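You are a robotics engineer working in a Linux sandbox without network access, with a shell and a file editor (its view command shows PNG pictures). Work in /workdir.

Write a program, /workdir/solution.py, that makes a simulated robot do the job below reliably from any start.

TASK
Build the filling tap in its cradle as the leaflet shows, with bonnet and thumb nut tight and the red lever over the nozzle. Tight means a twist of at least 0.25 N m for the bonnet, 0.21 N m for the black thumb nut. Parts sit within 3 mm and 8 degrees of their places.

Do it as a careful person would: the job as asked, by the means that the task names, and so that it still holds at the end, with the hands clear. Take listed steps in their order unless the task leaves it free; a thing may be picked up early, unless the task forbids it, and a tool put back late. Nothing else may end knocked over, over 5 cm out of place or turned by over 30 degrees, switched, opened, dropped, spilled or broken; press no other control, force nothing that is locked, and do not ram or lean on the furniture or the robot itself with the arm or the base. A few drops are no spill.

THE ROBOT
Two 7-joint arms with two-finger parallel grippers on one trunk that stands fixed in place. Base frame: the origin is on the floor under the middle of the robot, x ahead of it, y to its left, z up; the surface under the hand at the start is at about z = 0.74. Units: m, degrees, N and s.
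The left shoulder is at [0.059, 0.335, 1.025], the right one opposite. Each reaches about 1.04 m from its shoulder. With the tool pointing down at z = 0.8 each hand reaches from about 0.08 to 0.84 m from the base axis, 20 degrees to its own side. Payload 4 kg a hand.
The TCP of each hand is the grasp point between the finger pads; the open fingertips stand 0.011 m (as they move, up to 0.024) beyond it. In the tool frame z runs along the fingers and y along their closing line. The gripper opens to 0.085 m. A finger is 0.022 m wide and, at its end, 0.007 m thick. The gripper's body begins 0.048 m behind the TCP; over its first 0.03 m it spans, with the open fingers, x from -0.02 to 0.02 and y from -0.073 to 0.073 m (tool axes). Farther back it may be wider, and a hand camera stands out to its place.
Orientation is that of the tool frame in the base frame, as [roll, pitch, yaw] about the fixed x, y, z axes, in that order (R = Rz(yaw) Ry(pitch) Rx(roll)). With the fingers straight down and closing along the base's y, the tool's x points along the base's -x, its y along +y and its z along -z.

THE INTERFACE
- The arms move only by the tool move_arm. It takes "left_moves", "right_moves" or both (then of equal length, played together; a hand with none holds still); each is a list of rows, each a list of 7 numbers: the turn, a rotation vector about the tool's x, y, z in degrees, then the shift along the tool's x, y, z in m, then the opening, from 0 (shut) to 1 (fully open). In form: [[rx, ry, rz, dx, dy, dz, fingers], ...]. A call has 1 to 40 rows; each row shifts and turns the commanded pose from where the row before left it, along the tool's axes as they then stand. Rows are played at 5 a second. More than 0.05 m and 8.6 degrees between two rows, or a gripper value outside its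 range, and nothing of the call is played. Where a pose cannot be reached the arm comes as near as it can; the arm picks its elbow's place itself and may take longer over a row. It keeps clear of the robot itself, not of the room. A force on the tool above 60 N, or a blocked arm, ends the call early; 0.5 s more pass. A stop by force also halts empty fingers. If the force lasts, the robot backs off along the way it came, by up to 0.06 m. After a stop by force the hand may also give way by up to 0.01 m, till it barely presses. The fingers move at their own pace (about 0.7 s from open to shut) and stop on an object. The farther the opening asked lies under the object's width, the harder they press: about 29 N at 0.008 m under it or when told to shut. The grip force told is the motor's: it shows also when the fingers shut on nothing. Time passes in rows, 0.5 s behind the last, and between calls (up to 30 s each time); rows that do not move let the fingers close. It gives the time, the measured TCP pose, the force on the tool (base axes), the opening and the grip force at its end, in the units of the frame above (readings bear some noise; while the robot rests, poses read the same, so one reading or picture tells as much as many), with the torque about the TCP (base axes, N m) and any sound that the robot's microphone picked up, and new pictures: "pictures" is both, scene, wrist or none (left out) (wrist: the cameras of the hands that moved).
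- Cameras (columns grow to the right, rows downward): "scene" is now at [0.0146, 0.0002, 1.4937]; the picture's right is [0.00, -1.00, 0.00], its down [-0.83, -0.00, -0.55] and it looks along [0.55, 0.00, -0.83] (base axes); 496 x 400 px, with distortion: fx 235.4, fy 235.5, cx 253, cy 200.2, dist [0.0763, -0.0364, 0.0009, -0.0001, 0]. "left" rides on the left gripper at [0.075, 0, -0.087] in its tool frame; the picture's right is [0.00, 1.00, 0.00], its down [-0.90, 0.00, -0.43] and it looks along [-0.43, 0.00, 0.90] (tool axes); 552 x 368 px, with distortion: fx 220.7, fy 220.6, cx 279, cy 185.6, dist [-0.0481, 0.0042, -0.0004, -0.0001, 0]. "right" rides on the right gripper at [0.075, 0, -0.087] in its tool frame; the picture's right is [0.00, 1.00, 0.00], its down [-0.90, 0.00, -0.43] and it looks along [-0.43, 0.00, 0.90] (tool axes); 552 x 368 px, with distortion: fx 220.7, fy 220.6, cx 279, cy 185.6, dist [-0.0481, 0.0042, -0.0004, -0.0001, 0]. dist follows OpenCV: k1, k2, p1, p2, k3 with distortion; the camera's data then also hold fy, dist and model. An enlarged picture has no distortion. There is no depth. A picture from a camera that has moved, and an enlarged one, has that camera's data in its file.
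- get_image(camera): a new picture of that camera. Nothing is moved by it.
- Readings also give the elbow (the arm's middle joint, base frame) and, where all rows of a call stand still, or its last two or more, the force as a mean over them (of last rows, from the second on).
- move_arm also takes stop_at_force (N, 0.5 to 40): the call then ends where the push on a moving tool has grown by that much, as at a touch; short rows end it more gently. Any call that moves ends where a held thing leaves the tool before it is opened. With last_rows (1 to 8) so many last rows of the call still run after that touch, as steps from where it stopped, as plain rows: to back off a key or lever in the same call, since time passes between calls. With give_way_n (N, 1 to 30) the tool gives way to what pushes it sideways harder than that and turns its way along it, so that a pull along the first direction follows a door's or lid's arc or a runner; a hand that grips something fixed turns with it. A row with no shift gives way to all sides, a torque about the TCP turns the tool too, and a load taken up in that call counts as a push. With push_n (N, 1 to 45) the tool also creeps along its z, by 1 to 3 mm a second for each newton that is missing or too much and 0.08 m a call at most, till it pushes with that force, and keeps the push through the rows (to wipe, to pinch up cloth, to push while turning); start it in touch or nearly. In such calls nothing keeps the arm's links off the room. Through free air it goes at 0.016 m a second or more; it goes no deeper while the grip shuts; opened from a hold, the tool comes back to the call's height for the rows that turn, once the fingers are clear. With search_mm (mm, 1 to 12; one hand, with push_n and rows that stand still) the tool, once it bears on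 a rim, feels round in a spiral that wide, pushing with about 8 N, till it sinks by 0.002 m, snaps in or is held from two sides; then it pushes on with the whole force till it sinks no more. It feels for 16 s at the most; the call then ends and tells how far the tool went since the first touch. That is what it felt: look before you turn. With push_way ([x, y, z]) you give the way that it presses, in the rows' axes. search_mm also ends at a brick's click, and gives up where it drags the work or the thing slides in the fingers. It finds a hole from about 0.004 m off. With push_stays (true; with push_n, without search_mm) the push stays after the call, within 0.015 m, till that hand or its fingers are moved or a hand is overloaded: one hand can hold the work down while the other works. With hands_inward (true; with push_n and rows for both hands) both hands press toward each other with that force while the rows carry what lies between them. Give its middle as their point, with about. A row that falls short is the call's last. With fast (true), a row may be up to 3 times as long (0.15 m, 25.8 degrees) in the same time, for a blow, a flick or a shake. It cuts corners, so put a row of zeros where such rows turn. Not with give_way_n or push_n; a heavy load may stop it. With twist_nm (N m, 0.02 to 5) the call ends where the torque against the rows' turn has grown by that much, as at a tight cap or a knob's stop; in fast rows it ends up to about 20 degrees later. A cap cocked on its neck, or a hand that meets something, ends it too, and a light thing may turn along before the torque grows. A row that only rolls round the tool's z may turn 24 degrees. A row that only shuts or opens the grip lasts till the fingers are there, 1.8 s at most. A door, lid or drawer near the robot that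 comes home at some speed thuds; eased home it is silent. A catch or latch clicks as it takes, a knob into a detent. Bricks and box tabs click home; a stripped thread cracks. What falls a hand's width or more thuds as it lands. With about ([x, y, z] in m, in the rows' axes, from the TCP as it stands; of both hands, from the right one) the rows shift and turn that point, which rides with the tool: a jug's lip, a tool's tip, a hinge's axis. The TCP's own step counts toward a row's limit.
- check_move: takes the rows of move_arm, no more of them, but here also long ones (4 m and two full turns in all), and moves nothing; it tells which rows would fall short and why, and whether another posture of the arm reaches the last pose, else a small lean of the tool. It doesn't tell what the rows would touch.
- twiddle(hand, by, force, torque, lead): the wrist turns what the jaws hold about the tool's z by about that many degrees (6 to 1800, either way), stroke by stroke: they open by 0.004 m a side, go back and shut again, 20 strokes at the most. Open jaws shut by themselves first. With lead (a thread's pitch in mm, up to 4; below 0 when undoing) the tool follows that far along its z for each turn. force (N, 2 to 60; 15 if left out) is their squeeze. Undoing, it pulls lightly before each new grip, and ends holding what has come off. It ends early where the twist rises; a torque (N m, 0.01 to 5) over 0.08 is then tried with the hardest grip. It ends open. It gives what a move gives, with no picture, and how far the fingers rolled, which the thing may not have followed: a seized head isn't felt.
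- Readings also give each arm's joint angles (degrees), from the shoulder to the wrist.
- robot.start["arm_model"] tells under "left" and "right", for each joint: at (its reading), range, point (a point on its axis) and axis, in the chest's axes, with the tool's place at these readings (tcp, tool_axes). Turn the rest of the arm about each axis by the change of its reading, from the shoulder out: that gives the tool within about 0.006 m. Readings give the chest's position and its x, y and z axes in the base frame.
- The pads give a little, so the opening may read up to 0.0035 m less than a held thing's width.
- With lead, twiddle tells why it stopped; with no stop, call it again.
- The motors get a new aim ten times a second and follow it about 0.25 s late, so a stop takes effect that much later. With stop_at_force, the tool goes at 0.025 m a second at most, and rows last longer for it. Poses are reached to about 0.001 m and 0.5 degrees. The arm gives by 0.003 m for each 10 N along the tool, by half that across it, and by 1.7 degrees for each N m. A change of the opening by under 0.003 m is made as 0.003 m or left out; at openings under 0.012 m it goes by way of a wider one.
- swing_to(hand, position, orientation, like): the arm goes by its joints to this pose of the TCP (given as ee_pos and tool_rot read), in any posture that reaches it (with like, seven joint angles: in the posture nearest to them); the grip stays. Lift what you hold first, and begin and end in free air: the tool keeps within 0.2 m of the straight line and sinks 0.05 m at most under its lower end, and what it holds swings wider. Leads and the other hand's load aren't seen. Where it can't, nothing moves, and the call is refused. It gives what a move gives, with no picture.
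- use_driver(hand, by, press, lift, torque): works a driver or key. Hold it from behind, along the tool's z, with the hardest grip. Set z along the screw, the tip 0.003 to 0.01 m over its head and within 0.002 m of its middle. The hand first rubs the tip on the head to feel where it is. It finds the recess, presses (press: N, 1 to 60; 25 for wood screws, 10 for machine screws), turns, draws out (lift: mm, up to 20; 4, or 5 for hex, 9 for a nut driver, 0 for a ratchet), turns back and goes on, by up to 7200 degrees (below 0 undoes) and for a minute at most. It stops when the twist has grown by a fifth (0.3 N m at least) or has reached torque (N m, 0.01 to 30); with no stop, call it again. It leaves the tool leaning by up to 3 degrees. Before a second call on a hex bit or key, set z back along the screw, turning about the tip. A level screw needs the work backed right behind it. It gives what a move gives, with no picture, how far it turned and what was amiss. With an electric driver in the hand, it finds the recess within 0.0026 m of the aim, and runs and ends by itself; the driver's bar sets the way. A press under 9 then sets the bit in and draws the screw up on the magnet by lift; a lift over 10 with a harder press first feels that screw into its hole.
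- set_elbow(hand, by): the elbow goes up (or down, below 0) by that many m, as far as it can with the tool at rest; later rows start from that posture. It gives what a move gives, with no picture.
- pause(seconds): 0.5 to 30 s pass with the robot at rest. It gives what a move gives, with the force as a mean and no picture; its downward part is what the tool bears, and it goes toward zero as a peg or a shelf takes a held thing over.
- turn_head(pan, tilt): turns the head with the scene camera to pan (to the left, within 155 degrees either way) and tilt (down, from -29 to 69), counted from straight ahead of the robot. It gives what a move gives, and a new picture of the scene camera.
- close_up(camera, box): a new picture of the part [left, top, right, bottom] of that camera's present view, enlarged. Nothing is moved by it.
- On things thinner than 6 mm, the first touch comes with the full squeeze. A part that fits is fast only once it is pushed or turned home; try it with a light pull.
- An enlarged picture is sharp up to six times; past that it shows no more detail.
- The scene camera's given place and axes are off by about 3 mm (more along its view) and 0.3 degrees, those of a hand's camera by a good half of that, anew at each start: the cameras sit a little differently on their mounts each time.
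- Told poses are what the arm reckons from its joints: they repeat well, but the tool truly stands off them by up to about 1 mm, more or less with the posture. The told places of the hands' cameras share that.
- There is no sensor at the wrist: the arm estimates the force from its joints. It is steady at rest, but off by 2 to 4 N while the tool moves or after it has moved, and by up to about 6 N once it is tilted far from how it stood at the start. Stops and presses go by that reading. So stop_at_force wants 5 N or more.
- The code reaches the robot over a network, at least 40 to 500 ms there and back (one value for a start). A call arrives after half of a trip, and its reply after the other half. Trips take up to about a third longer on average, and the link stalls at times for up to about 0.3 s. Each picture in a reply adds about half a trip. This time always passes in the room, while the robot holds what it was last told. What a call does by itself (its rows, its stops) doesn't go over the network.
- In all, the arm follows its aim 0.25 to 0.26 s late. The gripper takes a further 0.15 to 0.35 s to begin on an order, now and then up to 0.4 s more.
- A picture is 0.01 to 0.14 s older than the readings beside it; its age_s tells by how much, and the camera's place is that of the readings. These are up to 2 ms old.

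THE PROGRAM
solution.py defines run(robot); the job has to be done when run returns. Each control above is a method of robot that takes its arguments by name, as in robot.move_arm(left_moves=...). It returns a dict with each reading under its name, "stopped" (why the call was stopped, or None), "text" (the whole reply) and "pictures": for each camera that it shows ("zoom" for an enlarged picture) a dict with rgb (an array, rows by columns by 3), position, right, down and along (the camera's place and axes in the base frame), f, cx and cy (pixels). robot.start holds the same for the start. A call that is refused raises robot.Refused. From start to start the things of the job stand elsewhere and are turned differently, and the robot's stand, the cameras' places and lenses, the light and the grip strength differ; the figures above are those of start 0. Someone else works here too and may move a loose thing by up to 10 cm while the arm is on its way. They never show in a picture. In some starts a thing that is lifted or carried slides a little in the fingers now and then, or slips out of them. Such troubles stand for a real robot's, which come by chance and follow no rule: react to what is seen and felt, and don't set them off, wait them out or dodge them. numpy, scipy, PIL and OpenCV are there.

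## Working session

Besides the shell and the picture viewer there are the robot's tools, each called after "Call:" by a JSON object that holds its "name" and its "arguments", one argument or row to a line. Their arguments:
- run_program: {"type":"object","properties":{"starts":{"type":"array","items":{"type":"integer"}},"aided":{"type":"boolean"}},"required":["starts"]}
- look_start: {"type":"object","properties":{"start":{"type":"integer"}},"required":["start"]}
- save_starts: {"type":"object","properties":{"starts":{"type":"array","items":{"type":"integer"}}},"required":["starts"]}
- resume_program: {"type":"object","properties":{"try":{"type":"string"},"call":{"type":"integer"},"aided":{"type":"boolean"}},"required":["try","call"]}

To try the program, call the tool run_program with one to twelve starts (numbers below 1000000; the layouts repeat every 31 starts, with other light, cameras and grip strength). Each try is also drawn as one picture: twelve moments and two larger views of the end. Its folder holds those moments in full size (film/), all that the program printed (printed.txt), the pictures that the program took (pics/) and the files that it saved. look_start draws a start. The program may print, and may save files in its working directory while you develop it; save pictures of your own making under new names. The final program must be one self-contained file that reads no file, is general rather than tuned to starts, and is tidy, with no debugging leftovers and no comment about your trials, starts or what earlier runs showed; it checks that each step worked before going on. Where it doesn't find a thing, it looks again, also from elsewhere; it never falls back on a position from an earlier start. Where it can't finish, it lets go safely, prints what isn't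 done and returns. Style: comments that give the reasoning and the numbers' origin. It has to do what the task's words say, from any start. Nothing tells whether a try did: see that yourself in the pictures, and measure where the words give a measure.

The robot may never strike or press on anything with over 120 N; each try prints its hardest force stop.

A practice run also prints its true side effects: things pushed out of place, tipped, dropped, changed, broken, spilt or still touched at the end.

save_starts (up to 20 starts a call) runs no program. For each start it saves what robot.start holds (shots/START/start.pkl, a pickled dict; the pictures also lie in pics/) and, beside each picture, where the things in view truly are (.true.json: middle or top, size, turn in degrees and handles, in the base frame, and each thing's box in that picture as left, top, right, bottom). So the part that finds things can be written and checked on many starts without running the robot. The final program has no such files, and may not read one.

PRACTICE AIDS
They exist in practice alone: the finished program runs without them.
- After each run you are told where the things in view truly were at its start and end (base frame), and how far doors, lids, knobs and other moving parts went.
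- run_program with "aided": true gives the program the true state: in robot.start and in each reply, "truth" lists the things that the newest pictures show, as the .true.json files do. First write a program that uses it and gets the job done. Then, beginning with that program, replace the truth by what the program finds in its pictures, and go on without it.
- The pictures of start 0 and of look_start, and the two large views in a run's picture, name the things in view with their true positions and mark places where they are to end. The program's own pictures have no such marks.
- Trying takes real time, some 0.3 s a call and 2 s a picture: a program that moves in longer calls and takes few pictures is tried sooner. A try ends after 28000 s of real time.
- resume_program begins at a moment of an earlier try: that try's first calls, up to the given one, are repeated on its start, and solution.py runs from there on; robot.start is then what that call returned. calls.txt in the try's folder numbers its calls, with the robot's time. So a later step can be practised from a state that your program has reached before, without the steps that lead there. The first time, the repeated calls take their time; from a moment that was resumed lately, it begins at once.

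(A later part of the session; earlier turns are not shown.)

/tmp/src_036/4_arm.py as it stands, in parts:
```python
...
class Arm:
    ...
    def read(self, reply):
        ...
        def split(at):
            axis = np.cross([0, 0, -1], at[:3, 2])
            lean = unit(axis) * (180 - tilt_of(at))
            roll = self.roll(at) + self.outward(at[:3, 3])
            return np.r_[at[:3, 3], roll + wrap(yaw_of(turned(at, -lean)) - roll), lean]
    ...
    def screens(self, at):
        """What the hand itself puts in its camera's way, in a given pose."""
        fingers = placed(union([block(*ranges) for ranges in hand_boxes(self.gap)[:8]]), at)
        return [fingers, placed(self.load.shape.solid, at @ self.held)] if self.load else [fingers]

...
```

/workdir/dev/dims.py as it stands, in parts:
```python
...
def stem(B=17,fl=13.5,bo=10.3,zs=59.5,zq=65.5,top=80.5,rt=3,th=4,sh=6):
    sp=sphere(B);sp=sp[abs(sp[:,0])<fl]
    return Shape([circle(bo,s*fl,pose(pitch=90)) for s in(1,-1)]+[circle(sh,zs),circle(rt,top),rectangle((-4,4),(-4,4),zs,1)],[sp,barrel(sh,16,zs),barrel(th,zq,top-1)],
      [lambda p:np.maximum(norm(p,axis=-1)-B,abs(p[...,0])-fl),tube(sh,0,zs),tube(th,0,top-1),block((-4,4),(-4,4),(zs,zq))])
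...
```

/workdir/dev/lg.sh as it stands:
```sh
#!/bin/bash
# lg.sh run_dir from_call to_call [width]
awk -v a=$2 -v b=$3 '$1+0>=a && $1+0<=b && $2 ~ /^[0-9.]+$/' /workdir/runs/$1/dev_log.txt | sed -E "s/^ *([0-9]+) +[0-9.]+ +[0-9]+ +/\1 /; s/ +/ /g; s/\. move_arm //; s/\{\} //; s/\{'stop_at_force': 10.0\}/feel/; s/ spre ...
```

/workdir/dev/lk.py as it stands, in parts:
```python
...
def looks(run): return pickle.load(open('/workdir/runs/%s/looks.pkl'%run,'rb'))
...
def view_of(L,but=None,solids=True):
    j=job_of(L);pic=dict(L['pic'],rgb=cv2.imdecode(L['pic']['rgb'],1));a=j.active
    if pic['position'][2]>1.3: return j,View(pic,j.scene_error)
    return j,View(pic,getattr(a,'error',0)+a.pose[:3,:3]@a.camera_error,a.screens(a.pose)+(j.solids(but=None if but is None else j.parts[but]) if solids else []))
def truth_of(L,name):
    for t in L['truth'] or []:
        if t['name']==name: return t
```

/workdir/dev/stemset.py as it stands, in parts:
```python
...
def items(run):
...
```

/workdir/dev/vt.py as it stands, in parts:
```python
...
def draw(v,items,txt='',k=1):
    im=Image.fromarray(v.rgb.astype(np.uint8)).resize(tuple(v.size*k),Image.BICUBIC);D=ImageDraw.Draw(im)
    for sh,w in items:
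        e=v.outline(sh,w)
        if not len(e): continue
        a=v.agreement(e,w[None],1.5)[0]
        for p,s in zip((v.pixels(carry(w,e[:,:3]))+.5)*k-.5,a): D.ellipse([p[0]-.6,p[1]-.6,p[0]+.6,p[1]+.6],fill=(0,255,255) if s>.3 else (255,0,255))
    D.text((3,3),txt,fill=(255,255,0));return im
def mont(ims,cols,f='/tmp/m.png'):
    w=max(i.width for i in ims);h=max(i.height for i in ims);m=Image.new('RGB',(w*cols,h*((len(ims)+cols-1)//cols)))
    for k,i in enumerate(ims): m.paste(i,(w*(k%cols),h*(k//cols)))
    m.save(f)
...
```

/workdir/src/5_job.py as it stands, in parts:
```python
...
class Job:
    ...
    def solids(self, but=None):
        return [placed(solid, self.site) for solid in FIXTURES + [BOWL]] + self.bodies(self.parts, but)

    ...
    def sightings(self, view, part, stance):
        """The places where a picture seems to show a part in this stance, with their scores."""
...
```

```bash
cd /workdir; dev/lg.sh 039_start32 76 102 200 | cut -c1-190; echo; dev/lg.sh 039_start32 221 250 200 | grep -v "fit#" | cut -c1-190
```

```text
76 fit#33 blue seat ring 0.35 [16.79 0.67 26. 0.58 0.49 1.82]
76 fit#34 blue seat ring 0.24 [21.15 -1.84 20.41 0.02 -11.05 3.28]
76 < look_at_tap [17.02 0.58 26. 0.2 0.49 1.82]
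76 TRUE seat ring0 [-17.5 1. 27.] yaw 0.0 tilt 9 z [8. 45.] cast -90.0
76 TRUE seat ring1 [16.5 0. 27.] yaw 0.0 tilt 3 z [10. 44.] cast -90.0
76 TRUE ball stem [-335.5 -150. 2.] yaw 89.0 tilt 100 z [-26. 30.] cast -90.0
76 > fit_part [ball stem]
76 > make_room [ball stem]
76 > set_aside [ball stem]
76 > fetch [ball stem]
76 < plan [left, [[-350.36 -150.06 17.17 -179.23 35. 180.], [193.69 -45.06 65.13 120. -64.5 -180.]], 0.08]
76 > inspect [ball stem, left, 41.20]
77 l 18 tcp [-338.76 -162.8 146.03] h 69.5 lean 0.4 gap 20.2 F [-0.2 -0.1 0.5] Mz 0.12 
79 l 11 tcp [-321.75 -155.83 147.03] h 144.6 lean 0.1 gap 20.2 F [0. 0.9 0.6] Mz -0.05 
80 fit#35 ball stem 0.33 [-306.9 -151.14 7.1 -88.13 0. 99.5]
80 fit#36 ball stem 0.33 [-306.9 -151.13 7.1 -88.12 0. 99.5]
80 fit#37 ball stem 0.40 [-306.59 -151.1 5.54 -89.41 -9.61 98.02]
81 fit#38 yellow packing 0.65 [-245.68 1.73 0. 0. 0. 0.]
81 fit#39 brown collar 0.68 [-247.5 -42.22 0. 0. 0. 0.]
81 TRUE ball stem [-335.5 -150. 2.] yaw 89.0 tilt 100 z [-26. 30.] cast -90.0
81 TRUE stem packing [-244.5 3. 5.] yaw -124.0 tilt 0 z [0. 10.] cast -90.0
81 < plan [left, [[-352.09 -152.61 17.17 -178.12 35. 180.], [193.69 -45.06 65.13 120. -64.5 -180.]], 0.09]
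82 l 10 tcp [-353.44 -149.78 149.53] h -178.4 lean 34.9 gap 20.2 F [0.7 -1. 0.2] Mz 0.08 
83 l 28 feel tcp [-353.45 -150.48 17.03] h -178.5 lean 34.9 gap 20.2 F [1.2 -0.5 1.8] Mz 0.08 
84 l 2 tcp [-353.55 -150.48 17.13] h -178.5 lean 34.9 gap 11.9 F [1.4 -0.4 2.1] Mz 0.07 
84 > bring [left]
84 < plan [left, [[193.7 -45.06 85.84 120. -64.5 180.], [193.7 -45.06 65.84 120. -64.5 180.]], 0.01]
85 l 10 tcp [-353.25 -150.18 118.03] h -178.4 lean 34.7 gap 0.0 F [1.1 0. 1.6] Mz -0.02 STOP row 7 the held thing left the tool; 
85 TROUBLE bring it slipped out of the fingers
85 TROUBLE set_aside it slipped out of the fingers
85 TROUBLE make_room it slipped out of the fingers
85 TROUBLE fit_part it slipped out of the fingers
86 l 2 tcp [-353.15 -150.28 117.83] h -178.5 lean 34.8 gap 7.9 F [1.3 0.5 1.7] Mz -0.03 
86 > fit_part [ball stem]
87 l 4 tcp [-353.35 -150.38 148.93] h -178.5 lean 34.8 gap 7.9 F [1. -1. 1.7] Mz -0.02 
88 l 16 tcp [-304.57 -163.55 189.73] h 100.4 lean 0.2 gap 85.0 F [0. -1. -0.7] Mz -0.02 
89 found 5s stem [-396 -145 7 -88] FALLEN;
89 > make_room [ball stem]
89 > set_aside [ball stem]
89 > fetch [ball stem]
89 TROUBLE plan no hand can get at it
89 > inspect [ball stem, left, 0]
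90 l 9 tcp [-436.85 -153.45 146.73] h 37.8 lean 0.1 gap 20.2 F [0.7 -0.6 -0.3] Mz -0.04 
92 l 11 tcp [-418.86 -157.67 147.03] h 112.5 lean 0.0 gap 20.2 F [0.3 -0.9 0.7] Mz 0.13 
93 fit#40 ball stem 0.37 [-394.96 -144. 7.1 -91.96 0. 99.5]
93 fit#41 ball stem 0.37 [-394.96 -144.01 7.1 -91.97 0. 99.5]
93 fit#42 ball stem 0.39 [-395.02 -144.05 6.59 -90.7 7.46 99.53]
94 TRUE ball stem [-423.5 -141. 2.] yaw 80.0 tilt 100 z [-28. 32.] cast -90.0
94 TRUE stem packing [-244.5 3. 5.] yaw -124.0 tilt 0 z [0. 10.] cast -90.0
94 TROUBLE plan no hand can get at it
94 TROUBLE fetch no hand can get at it
94 TROUBLE set_aside no hand can get at it
94 > drag [ball stem]
94 < plan [left, [[-460.58 -141.75 23.14 120.29 0. 180.], [-448.71 -185.16 23.14 120.29 0. 180.]], 0.03]
95 l 3 tcp [-462.03 -138.61 146.63] h 119.9 lean 0.1 gap 0.0 F [0.2 -0.9 -0.4] Mz 0.09 
96 l 28 feel tcp [-461.13 -137.81 26.73] h 119.9 lean 0.2 gap 0.0 F [0.1 -0.9 0.7] Mz -0.08 STOP row 27 F changed by as much as was asked; the commanded pose now l 
97 l 4 feel tcp [-461.53 -138.41 26.53] h 119.9 lean 0.3 gap 0.0 F [0.6 -0.7 0.7] Mz -0.12 STOP row 3 F changed by as much as was asked; the commanded pose now li 
98 l 16 {'push_n': 5} tcp [-450.39 -181.93 16.23] h 119.9 lean 0.1 gap 0.0 F [0.4 -0.6 1.5] Mz 0.03 
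99 l 5 tcp [-450.69 -182.02 46.23] h 119.9 lean 0.1 gap 0.0 F [0.4 -0.3 -0.5] Mz -0.03 
100 l 8 tcp [-450.29 -181.73 147.33] h 119.9 lean 0.1 gap 0.0 F [0.1 -0.1 -0.1] Mz -0.12 
101 l 4 tcp [-378.52 -199.44 190.33] h 109.8 lean 0.3 gap 85.3 F [1.9 0.1 -0.2] Mz -0.02 
102 found 3s stem [-388 -150 12 -12];
102 > fetch [ball stem]
102 < plan [left, [[-388.13 -149.91 96.44 78.08 0. 180.], [-0.23 -0.02 111.44 90.38 0. 180.]], 0.01]
102 > inspect [ball stem, left, -31.35]

221 found 5s stem [-391 -223 7 -144] FALLEN;
221 > make_room [ball stem]
221 > set_aside [ball stem]
221 > fetch [ball stem]
221 < plan [left, [[-417.78 -186.36 17.17 126.19 35. 180.], [193.69 -45.06 65.13 120. -64.5 -180.]], 0.04]
221 > inspect [ball stem, left, 8.32]
222 l 10 tcp [-418.54 -208.27 146.63] h 46.7 lean 0.2 gap 20.5 F [0.2 -0.6 2.] Mz -0.06 
224 l 11 tcp [-401.14 -209.7 146.43] h 121.5 lean 0.3 gap 20.5 F [-0.6 -0.6 0.7] Mz -0.06 
226 TRUE ball stem [-404.5 -203. 1.] yaw -35.0 tilt 98 z [-20. 22.] cast -90.0
226 TRUE stem packing [-244.5 3. 5.] yaw -124.0 tilt 0 z [0. 10.] cast -90.0
226 < plan [left, [[-413.98 -193.83 16.21 129.44 28.43 178.69], [193.74 -45.14 63.71 120. -69.5 -180.]], 0.06]
227 l 6 tcp [-415.41 -191.38 149.33] h 129.0 lean 28.7 gap 20.5 F [0.3 -1.1 2.9] Mz 0.07 
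228 l 28 feel tcp [-415.81 -189.98 17.23] h 129.0 lean 28.6 gap 20.5 F [0.6 -0.9 4.5] Mz 0.08 
229 l 2 tcp [-416.71 -190.18 17.43] h 129.0 lean 28.6 gap 11.9 F [0.5 0. 4.3] Mz 0.00 
229 > bring [left]
229 < plan [left, [[194.54 -46.52 85.21 120. -69.5 -180.], [194.54 -46.52 65.21 120. -69.5 -180.]], 0.01]
230 l 11 tcp [-415.61 -190.38 152.23] h 129.0 lean 28.6 gap 11.9 F [1.9 0.4 0.7] Mz 0.00 
231 l 17 tcp [195.62 -47.63 186.23] h 119.5 lean 69.4 gap 11.9 F [-2. -0.2 -4.8] Mz -0.33 
231 > check_hold [left]
232 held [-33.82 0.37 32.76 -90. 0. -110.5]
232 TRUE ball stem [186.5 -33. 172.] yaw 118.0 tilt 0 z [121. 222.] cast -90.0
232 TRUE stem packing [-244.5 3. 5.] yaw -124.0 tilt 0 z [0. 10.] cast -90.0
232 < plan [left, [[194.1 -46.5 85.35 120. -69.5 -180.], [194.1 -46.5 65.35 120. -69.5 -180.]], 0.01]
233 l 2 tcp [193.32 -47.53 188.23] h 119.6 lean 69.3 gap 11.9 F [-2. -0.8 -4.5] Mz -0.26 
234 l 22 feel tcp [192.72 -47.33 85.63] h 119.5 lean 69.3 gap 11.9 F [-3.5 -0.1 -3.7] Mz -0.38 
234 < bring [194.1 -46.5 65.35 120. -69.5 -180.]
235 l 6 feel tcp [193.52 -47.23 64.83] h 119.3 lean 70.2 gap 11.9 F [-3.8 -0.9 0.1] Mz -0.16 
236 l 2 tcp [193.52 -47.03 64.83] h 119.3 lean 70.0 gap 11.9 F [-2.7 -1.4 -2.7] Mz -0.16 
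237 l 2 tcp [193.52 -47.13 64.83] h 119.2 lean 70.1 gap 24.5 F [-3.1 -1.4 -2.9] Mz -0.17 
237 > fetch [ball stem]
237 < plan [left, [[184.36 -30.37 107.46 30. -6. 180.], [-0.97 -0.03 112.46 0.38 -6. 180.]], 0.01]
237 > inspect [ball stem, left, -28.97]
238 l 7 tcp [193.72 -47.13 149.43] h 119.3 lean 70.0 gap 24.5 F [-1.4 -1. -4.4] Mz -0.08 
239 l 12 tcp [186.72 -46.42 147.93] h 103.6 lean 3.8 gap 15.5 F [-1.4 -0.3 0.4] Mz -0.06 
241 l 11 tcp [170.93 -39.39 147.93] h 28.3 lean 3.7 gap 15.5 F [0.2 0. 1.9] Mz -0.01 
243 TRUE ball stem [184.5 -32. 50.] yaw 119.0 tilt 0 z [0. 101.] cast -90.0
243 TRUE stem packing [-244.5 3. 5.] yaw -124.0 tilt 0 z [0. 10.] cast -90.0
243 < plan [left, [[183.86 -30.87 107.46 25.5 -6. 180.], [-0.22 -0.77 112.46 90.38 -6. 180.]], 0.01]
244 l 2 tcp [183.34 -32.31 148.03] h 25.2 lean 6.1 gap 15.5 F [-1. -1. 0.5] Mz -0.04 
245 l 10 feel tcp [183.84 -32.61 107.53] h 25.2 lean 6.1 gap 15.5 F [-0.6 -0.2 0.4] Mz 0.02 
246 l 2 tcp [183.84 -32.61 107.73] h 25.2 lean 6.2 gap 7.9 F [-0.5 -0.1 0.6] Mz 0.02 
246 > insert [left]
246 > bring [left]
246 < plan [left, [[-0.22 -0.74 169.13 90.38 -6. 180.], [-0.22 -0.74 112.73 90.38 -6. 180.]], 0.00]
247 l 10 tcp [183.64 -32.91 206.53] h 25.0 lean 9.3 gap 0.0 F [-1.2 -0.7 1.6] Mz -0.06 STOP row 8 the held thing left the tool; 
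247 TROUBLE bring it slipped out of the fingers
247 TROUBLE insert it slipped out of the fingers
247 TROUBLE fit_part it slipped out of the fingers
248 l 2 tcp [183.74 -32.91 206.63] h 25.0 lean 9.3 gap 7.9 F [-1. -0.7 1.6] Mz -0.08 
249 l 16 tcp [-304.39 -371.85 280.03] h 105.0 lean 0.1 gap 7.9 F [0. -1.1 -0.7] Mz 0.08 
249 END
```

```bash
cd /workdir; for r in runs/0[23]*; do if [ -f $r/dev_log.txt ] && grep -q "> set_aside \[ball stem" $r/dev_log.txt; then echo "$r: $(grep -c '> set_aside \[ball stem' $r/dev_log.txt) set_asides; slips: $(grep -c 'TROUBLE set_aside it slipped' $r/dev_log.txt) drops: $(grep -c 'DROP ball' $r/dev_log.txt)"; fi; done
```

```text
runs/029_start49: 1 set_asides; slips: 0 drops: 0
runs/030_start32: 1 set_asides; slips: 2 drops: 0
runs/030_start39: 1 set_asides; slips: 0 drops: 0
runs/031_start32: 1 set_asides; slips: 0 drops: 0
runs/035_start39: 1 set_asides; slips: 0 drops: 0
runs/036_start63: 1 set_asides; slips: 0 drops: 0
runs/036_start69: 1 set_asides; slips: 0 drops: 0
runs/036_start80: 5 set_asides; slips: 1 drops: 0
runs/039_start32: 6 set_asides; slips: 1 drops: 0
runs/039_start39: 1 set_asides; slips: 0 drops: 0
runs/039_start49: 1 set_asides; slips: 0 drops: 0
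```

```bash
cd /workdir; cat dev/vt.py | head -60; cat /tmp/a10.py; dev/lg.sh 039_start32 156 198 200 | grep -v " [lr] [0-9]* " | cut -c1-150 | head -90
```

```text
import sys,pickle,glob,time,re
from PIL import Image,ImageDraw
exec(''.join(open(f).read() for f in sorted(glob.glob('/workdir/src/[1-4]*.py'))))
np.set_printoptions(precision=2,suppress=True,linewidth=200)
def load(g='runs/*/gather.pkl'): return {f.split('/')[1][4:]:pickle.load(open(f,'rb')) for f in sorted(glob.glob(g))}
def view(d,err=None):
    if d['tool'] is None: return View(d['pic'],0 if err is None else err)
    f=union([block(*r) for r in hand_boxes(d['gap'])[:8]])
    return View(d['pic'],0 if err is None else d['tool'][:3,:3]@err,[placed(f,d['tool'])])
def draw(v,items,txt='',k=1):
    im=Image.fromarray(v.rgb.astype(np.uint8)).resize(tuple(v.size*k),Image.BICUBIC);D=ImageDraw.Draw(im)
    for sh,w in items:
        e=v.outline(sh,w)
        if not len(e): continue
        a=v.agreement(e,w[None],1.5)[0]
        for p,s in zip((v.pixels(carry(w,e[:,:3]))+.5)*k-.5,a): D.ellipse([p[0]-.6,p[1]-.6,p[0]+.6,p[1]+.6],fill=(0,255,255) if s>.3 else (255,0,255))
    D.text((3,3),txt,fill=(255,255,0));return im
def mont(ims,cols,f='/tmp/m.png'):
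    w=max(i.width for i in ims);h=max(i.height for i in ims);m=Image.new('RGB',(w*cols,h*((len(ims)+cols-1)//cols)))
    for k,i in enumerate(ims): m.paste(i,(w*(k%cols),h*(k//cols)))
    m.save(f)
def ortho(v,frame,xs,ys,res=.15,step=10):
    a=np.arange(xs[0],xs[1],res);b=np.arange(ys[1],ys[0],-res);X,Y=np.meshgrid(a,b)
    P=carry(frame,np.stack([X,Y,0*X],-1));im=Image.fromarray(np.clip(v.sample(v.rgb,v.pixels(P))*1.4,0,255).astype(np.uint8));D=ImageDraw.Draw(im,'RGBA')
    for x in np.arange(np.ceil(xs[0]/step)*step,xs[1],step): D.line([(x-xs[0])/res,0,(x-xs[0])/res,im.height],fill=(255,255,0,70));D.text(((x-xs[0])/res+2,2),'%d'%x,fill=(255,255,0))
    for y in np.arange(np.ceil(ys[0]/step)*step,ys[1],step): D.line([0,(ys[1]-y)/res,im.width,(ys[1]-y)/res],fill=(255,255,0,70));D.text((2,(ys[1]-y)/res),'%d'%y,fill=(255,255,0))
    return im
exec(open('/workdir/dev/lk.py').read())
from multiprocessing import Pool
def one(it):
    run,k=it;l=looks(run)[k];j,v=view_of(l,but=2);j.stem.where=None;v.screens=(j.active.screens(j.active.pose) if l['pic']['position'][2]<1.3 else [])+j.solids();p=j.stem;out=[]
    for stance in p.upright,p.fallen:
        c=[(round(s,2),np.round((inv(j.site)@w)[:2,3]).astype(int).tolist()) for w,_,s in j.sightings(v,p,stance)]
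        out.append(max(c,default=None))
    return (k,l['tag'],'s' if l['pic']['position'][2]>1.3 else 'h',*out)
L=looks('036_start80');its=[('036_start80',k) for k in range(83,103) if L[k]['tag']=='survey']
with Pool(2) as p:
    for r in p.map(one,its,1): print(*r)
for run,ks,g in (('031_start32',(35,36),(-305.6,-151.2,7.1,-88,0,99.5)),('036_start63',(31,32),(-307.8,-145.9,7.1,-89.3,0,99.5)),('036_start80',(80,81),(-308.5,-95.7,7.1,-90.3,0,99.5))):
    L=looks(run);vs=[view_of(L[k],but=2)[1] for k in ks];j=job_of(L[ks[0]]);w0=j.site@pose(*g)
    w,s=fit(vs,j.stem.shape,w0,(8,8,0,12,0,0));w2,s2=fit(vs,j.stem.shape,w,(4,4,10,6,12,12));print(run,round(s,2),round(s2,2),(inv(j.site)@w2)[:3,3],[round(v.coloured(j.stem.shape,w),2) for v in vs])
156 fit#73 BOARD 0.77 [29.13 -19.84 0. 179.99 0. 0.]
156 fit#74 CASTING 0.07 [23.1 -14.1 0. 179.99 0. 0.]
156 fit#75 CASTING 0.60 [0.03 0.03 0. -0.01 0. 0.]
156 < find_board [0.03 0.03 0. -0.01 0. 0.]
156 TROUBLE inspect it is not where it was seen before
156 TROUBLE fetch it is not where it was seen before
156 TROUBLE fit_part it is not where it was seen before
156 > fit_part [ball stem]
158 found 5s stem None;
158 > search_tap [ball stem]
162 fit#76 ball stem 0.27 [70.7 8.77 61.77 124.27 -3.31 7.39]
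162 fit#77 ball stem 0.29 [76.14 8.72 65.85 122.7 1.35 1.27]
162 fit#78 ball stem 0.15 [72.63 -3.02 81.97 102. 2.33 4.48]
162 fit#79 ball stem 0.25 [72.69 8.93 83.19 124.12 -4.26 10.18]
162 fit#80 ball stem 0.32 [69.92 2.71 57.2 101.29 7.63 3.54]
162 fit#81 ball stem 0.10 [72.16 -3.47 68.31 80.03 2.55 3.73]
162 fit#82 ball stem 0.22 [73.95 8.3 70.45 20.77 2.65 -1.41]
162 fit#83 ball stem 0.29 [75.58 8.92 72.7 138.64 0.51 2.03]
162 fit#84 ball stem 0.21 [56.73 13.75 56.74 101.95 -0.3 5.18]
162 fit#85 ball stem 0.26 [70.89 8.72 63.33 146.68 -5.88 5.75]
162 fit#86 ball stem 0.25 [71.73 8.83 61.37 34.67 6.59 2.87]
162 fit#87 ball stem 0.26 [75.56 8.33 66.75 160.13 0.05 2.31]
162 fit#88 ball stem 0.29 [7.97 30.9 90.39 89.48 2.6 -3.2]
162 fit#89 ball stem 0.21 [15.82 13.46 58.92 40.94 1.97 -12.07]
162 fit#90 ball stem 0.25 [-6.93 21.99 81.27 77.55 6.58 0.2]
162 fit#91 ball stem 0.09 [7.31 19.2 51.83 78.33 9.52 -8.35]
162 fit#92 ball stem 0.28 [6.38 25.77 65.2 92.16 2.73 0.68]
162 fit#93 ball stem 0.28 [-7.26 21.71 81.21 34.15 5.72 -3.38]
162 fit#94 ball stem 0.24 [5.23 32.48 97.22 113.71 1.38 0.27]
162 fit#95 ball stem 0.29 [5.29 32.8 94.46 106.27 1.97 -0.94]
162 fit#96 ball stem 0.28 [7.42 31.45 94.4 135.66 3.74 -0.4]
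162 fit#97 ball stem 0.19 [6.2 25.11 70.1 42.07 4.23 -6.29]
162 fit#98 ball stem 0.23 [5.39 25.41 65.3 77.03 4.42 0.89]
162 fit#99 ball stem 0.26 [-7.62 21.99 80.64 146.68 0.63 6.55]
162 > fetch [ball stem]
162 < plan [left, [[73.37 12.69 148.04 100.18 -10.34 -176.44], [-2.58 -0.04 113.65 0.38 -18. 180.]], 0.01]
162 > inspect [ball stem, left, 38.56]
166 fit#100 ball stem 0.13 [62.82 -2.87 57.2 113.28 7.63 3.54]
166 fit#101 ball stem 0.12 [62.82 -2.68 57.2 135.86 5.69 6.19]
166 fit#102 ball stem 0.13 [62.83 -2.83 57.2 158.25 2.9 7.89]
166 fit#103 ball stem 0.12 [62.85 -2.7 57.2 -179.47 -0.33 8.4]
166 fit#104 ball stem 0.12 [63.31 -2.95 57.2 119.28 7.63 3.54]
166 fit#105 ball stem 0.13 [59.31 -0.32 55.03 118.46 -4.34 1.01]
166 > follow_board [left]
167 > find_board []
170 fit#106 BOARD 0.77 [29.15 -19.84 0. -180. 0. 0.]
170 fit#107 CASTING 0.06 [23.12 -14.09 0. -180. 0. 0.]
170 fit#108 CASTING 0.60 [0.03 0.02 0. 0. 0. 0.]
170 < find_board [0.03 0.02 0. 0. 0. 0.]
170 TROUBLE inspect it is not where it was seen before
170 TROUBLE fetch it is not where it was seen before
170 TROUBLE fit_part it is not where it was seen before
170 > fit_part [ball stem]
172 found 6s stem None;
172 > search_tap [ball stem]
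176 fit#109 ball stem 0.28 [68.12 8.39 60.22 121.14 -0.78 4.04]
176 fit#110 ball stem 0.29 [68.58 8.15 65.2 117.11 0.04 4.06]
176 fit#111 ball stem 0.19 [58.46 12.09 65.48 101.99 -0.1 1.8]
176 fit#112 ball stem 0.20 [72.69 7.97 57.21 93.14 1.66 2.88]
176 fit#113 ball stem 0.09 [67.19 11.94 74.63 124.27 5.69 -7.59]
176 fit#114 ball stem 0.33 [70.69 -1.25 78.24 98.43 4.47 2.55]
176 fit#115 ball stem 0.20 [58.15 12.12 57.28 102. -0.26 1.91]
176 fit#116 ball stem 0.24 [70.01 8.49 65.15 143.54 -0.43 2.27]
176 fit#117 ball stem 0.25 [68.76 8.58 65.33 141.58 -1.9 3.4]
176 fit#118 ball stem 0.21 [72.58 8.15 57.25 31.07 3.29 0.07]
176 fit#119 ball stem 0.29 [70.83 8.44 76.16 146.7 -5.31 5.89]
176 fit#120 ball stem 0.16 [75.92 8.57 57.2 169.37 3.05 0.67]
176 fit#121 ball stem 0.16 [15.75 12.97 52.88 40.95 2.87 -13.29]
176 fit#122 ball stem 0.21 [-7.98 23.73 82.51 73.93 4.34 1.88]
176 fit#123 ball stem 0.25 [-6.5 23.83 91.2 75.92 5.25 -0.6]
176 fit#124 ball stem 0.24 [-7.01 22.46 75.2 76.6 4. 0.88]
176 fit#125 ball stem 0.18 [6.67 22.67 59.52 50.78 5.53 -7.31]
176 fit#126 ball stem 0.22 [-6.56 23.83 91.2 123.13 3.96 3.49]
176 fit#127 ball stem 0.25 [4.74 25.41 59.17 90.64 2.83 2.7]
176 fit#128 ball stem 0.22 [-6.62 23.83 91.2 49.12 4.53 -2.89]
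176 fit#129 ball stem 0.14 [7.59 22.39 49.28 74.57 5.95 -8.56]
176 fit#130 ball stem 0.22 [-21.35 13.67 59.2 -5.97 4.67 -11.13]
176 fit#131 ball stem 0.22 [-6.69 25.17 98.75 76.13 4.85 -0.29]
176 fit#132 ball stem 0.23 [-6.33 25.17 95.64 117.97 2.86 2.08]
176 > fetch [ball stem]
176 < plan [left, [[73.76 4.18 169.21 97.81 -9.52 -177.42], [-2.02 -0.04 113.38 0.38 -14. 180.]], 0.01]
176 > inspect [ball stem, left, 35.46]
180 fit#133 ball stem 0.13 [75.3 -9.07 78.24 96.71 4.47 2.55]
180 fit#134 ball stem 0.11 [77.12 -8.88 78.24 111.93 3.15 4.06]
180 fit#135 ball stem 0.09 [74.32 -8.87 78.24 143.25 1.36 4.96]
180 fit#136 ball stem 0.09 [70.36 -9.17 78.24 177.8 -0.64 5.1]
180 fit#137 ball stem 0.13 [74.3 -9.16 78.24 97.7 4.47 2.55]
180 fit#138 ball stem 0.21 [73.67 -8.15 80.15 92.38 8.03 14.05]
180 > follow_board [left]
181 > find_board []
```

```bash
cd /workdir; cat > /tmp/b1.py <<'E'
exec(open('/workdir/dev/lk.py').read())
from multiprocessing import Pool
run='039_start32'
L=looks(run)
def one(k):
    l=L[k];j,v=view_of(l,but=2);j.stem.where=None;v.screens=(j.active.screens(j.active.pose) if l['pic']['position'][2]<1.3 else [])+j.solids();p=j.stem;out=[];items=[]
    for stance in p.upright,p.fallen:
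        c=[(round(s,2),np.round((inv(j.site)@w)[:2,3]).astype(int).tolist(),w) for w,_,s in j.sightings(v,p,stance)]
        b=max(c,key=lambda e:e[0],default=None);out.append(b and b[:2])
        if b and stance is p.fallen: items.append((p.shape,b[2]))
    return (k,l['call'],*out),draw(v,items,str(l['call']))
ks=[k for k,l in enumerate(L) if l['tag']=='survey' and l['call']>80 and l['pic']['position'][2]<1.3]
with Pool(2) as p: R=p.map(one,ks,1)
for r,_ in R: print(*r)
mont([i for _,i in R][:12],3)
E
python3 /tmp/b1.py
```

```text
33 89 None (np.float64(0.42), [-396, -145])
37 102 (np.float64(0.41), [-388, -150]) (np.float64(0.5), [-390, -154])
43 112 (np.float64(0.31), [-388, -145]) (np.float64(0.54), [-390, -155])
47 125 (np.float64(0.41), [-385, -172]) (np.float64(0.45), [-386, -181])
53 135 None (np.float64(0.45), [-386, -181])
57 148 (np.float64(0.49), [-380, -192]) (np.float64(0.44), [-392, -188])
63 158 None (np.float64(0.38), [-383, -197])
71 172 None (np.float64(0.17), [144, -95])
79 186 None (np.float64(0.21), [142, -92])
92 211 (np.float64(0.46), [-385, -219]) (np.float64(0.42), [-387, -220])
98 221 None (np.float64(0.42), [-391, -223])
```

View /tmp/m.png

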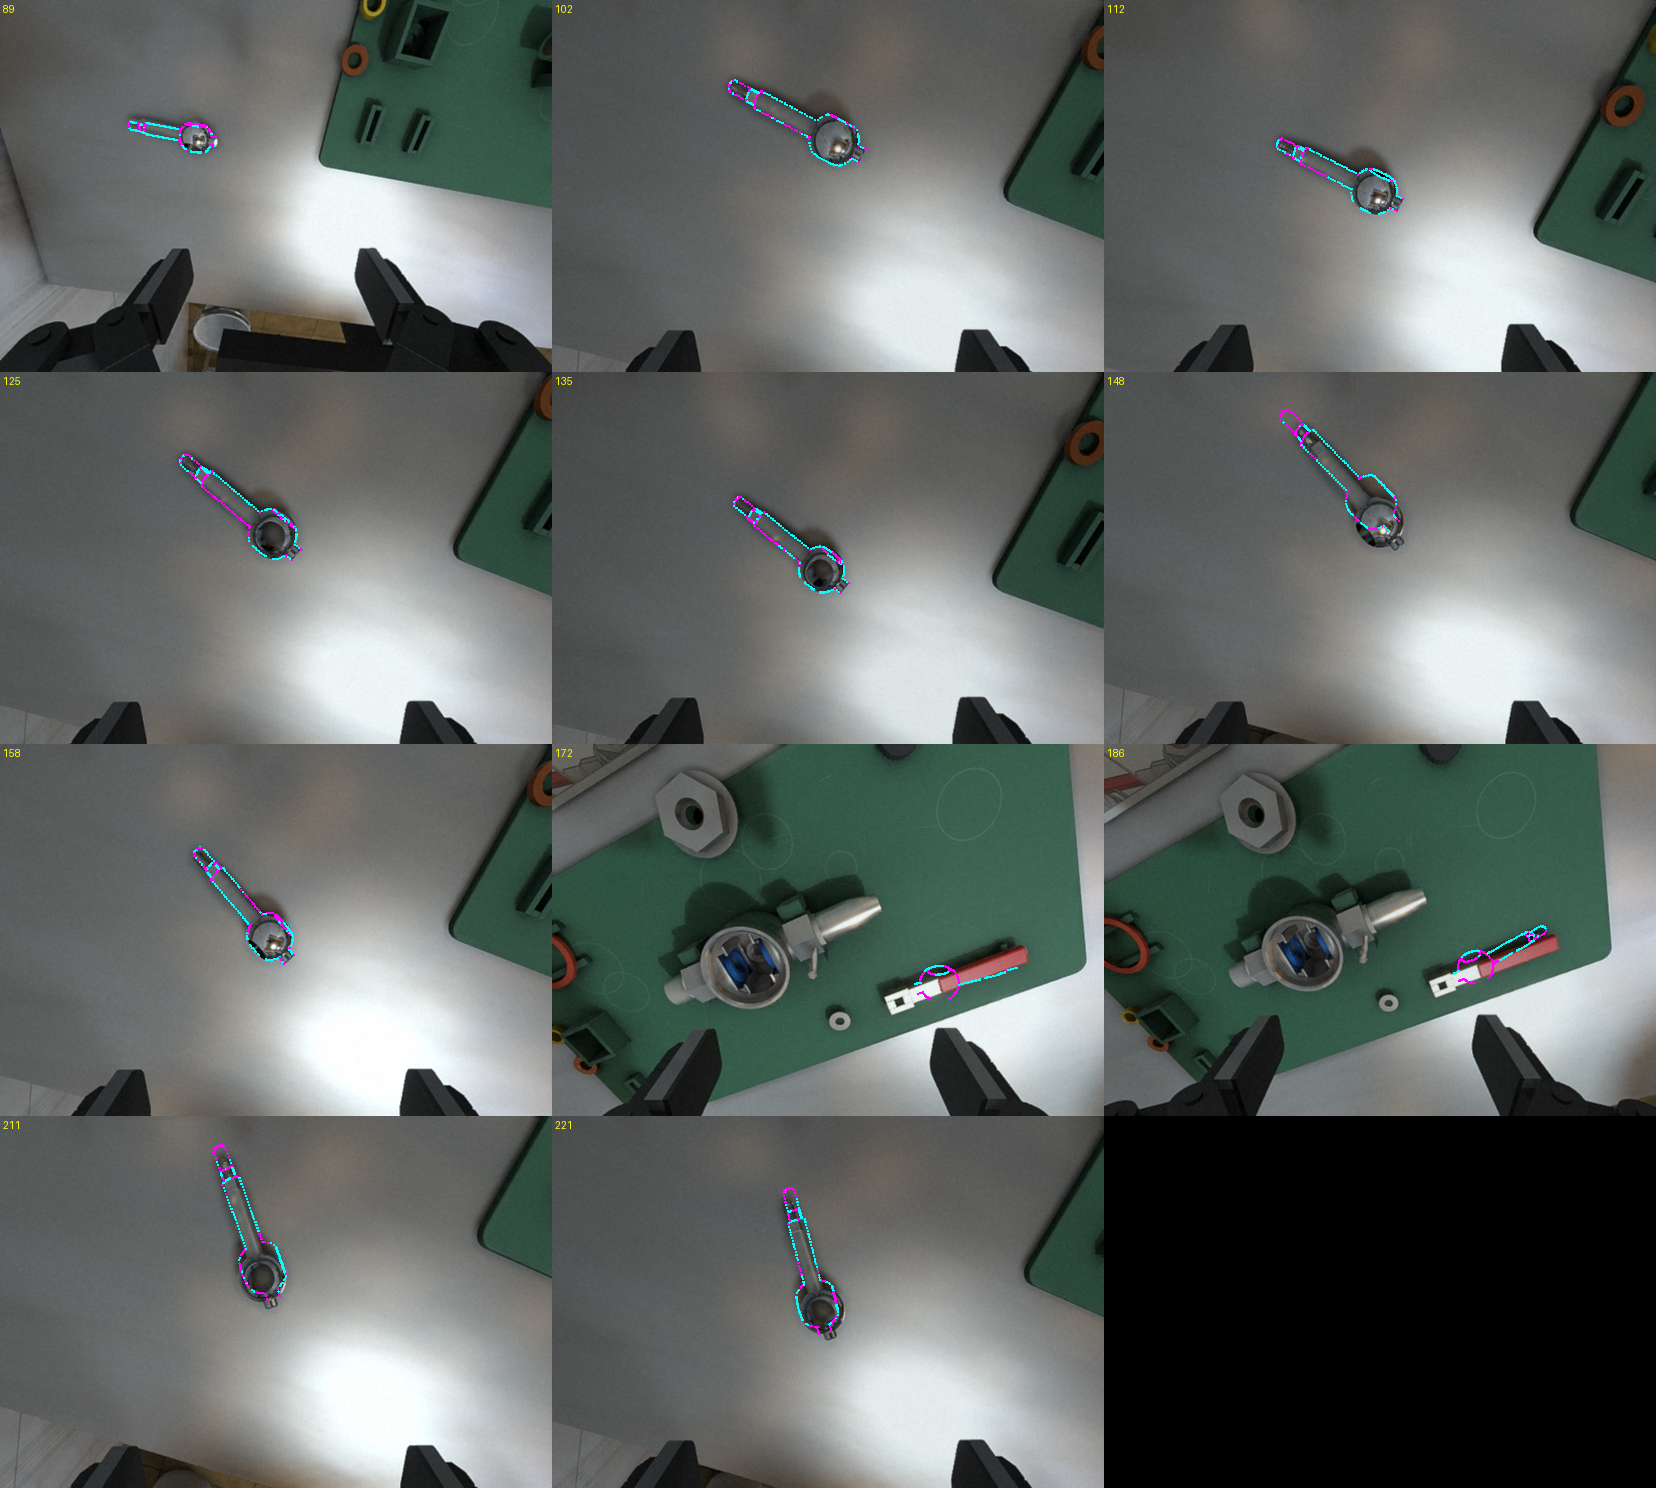

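```bash
cd /workdir; grep -n "TROUBLE fit_part\|DROP\|> drag\|> set_aside\|found" runs/039_start38/dev_log.txt | cut -c1-200 | tail -32; cat > /tmp/b2.py <<'E'
exec(open('/workdir/dev/lk.py').read())
L=looks('039_start38')
import re
c=[int(l.split()[0]) for l in open('/workdir/runs/039_start38/dev_log.txt') if 'DROP red lever' in l][0]
ks=[k for k,l in enumerate(L) if l['call']>c][:6]
mont([draw(view_of(L[k])[1],[],str(L[k]['call'])+L[k]['tag']) for k in ks],3)
print(truth_of(L[ks[0]],'red lever'))
E
python3 /tmp/b2.py
```

```text
998: 649 1968.2  2887      found 26s lever None;
999: 649 1968.2  2887  TROUBLE fit_part it is not to be seen
1009: 656 2007.3  2921      found 6s lever None;
1017: 664 2053.1  3011      found 13s lever None;
1018: 668 2053.1  3034      found 14s lever None;
1020: 670 2085.7  3049      found 5s lever None;
1023: 673 2098.8  3061      found 4s lever None;
1026: 676 2110.1  3073      found 5s lever None;
1028: 678 2117.9  3083      found 5s lever None;
1031: 681 2128.7  3093      found 4s lever None;
1034: 684 2137.8  3102      found 4s lever None;
1037: 687 2146.9  3111      found 4s lever None;
1040: 690 2155.8  3120      found 4s lever None;
1043: 693 2165.7  3129      found 3s lever None;
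1046: 696 2176.2  3139      found 3s lever None;
1048: 704 2183.0  3168      found 23s lever None;
1067: 712 2220.4  3192  TROUBLE fit_part it is not where it was seen before
1077: 719 2233.5  3212      found 6s lever None;
1089: 727 2279.5  3307      found 14s lever None;
1090: 731 2279.5  3331      found 16s lever None;
1092: 733 2315.0  3346      found 5s lever None;
1095: 736 2328.4  3357      found 4s lever None;
1098: 739 2340.1  3370      found 6s lever None;
1100: 741 2348.5  3381      found 5s lever None;
1103: 744 2359.6  3392      found 4s lever None;
1106: 747 2369.2  3402      found 4s lever None;
1109: 750 2379.9  3413      found 4s lever None;
1112: 753 2389.3  3423      found 4s lever None;
1115: 756 2399.4  3431      found 4s lever None;
1118: 759 2410.8  3442      found 4s lever None;
1120: 767 2418.5  3473      found 25s lever None;
1121: 767 2418.5  3473  TROUBLE fit_part it is not to be seen
{'name': 'red lever', 'centre': [0.753, -0.121, 0.76], 'size': [0.134, 0.022, 0.008], 'yaw': -105.0, 'tilt': 90, 'foot_top_z': [0.748, 0.773]}
```

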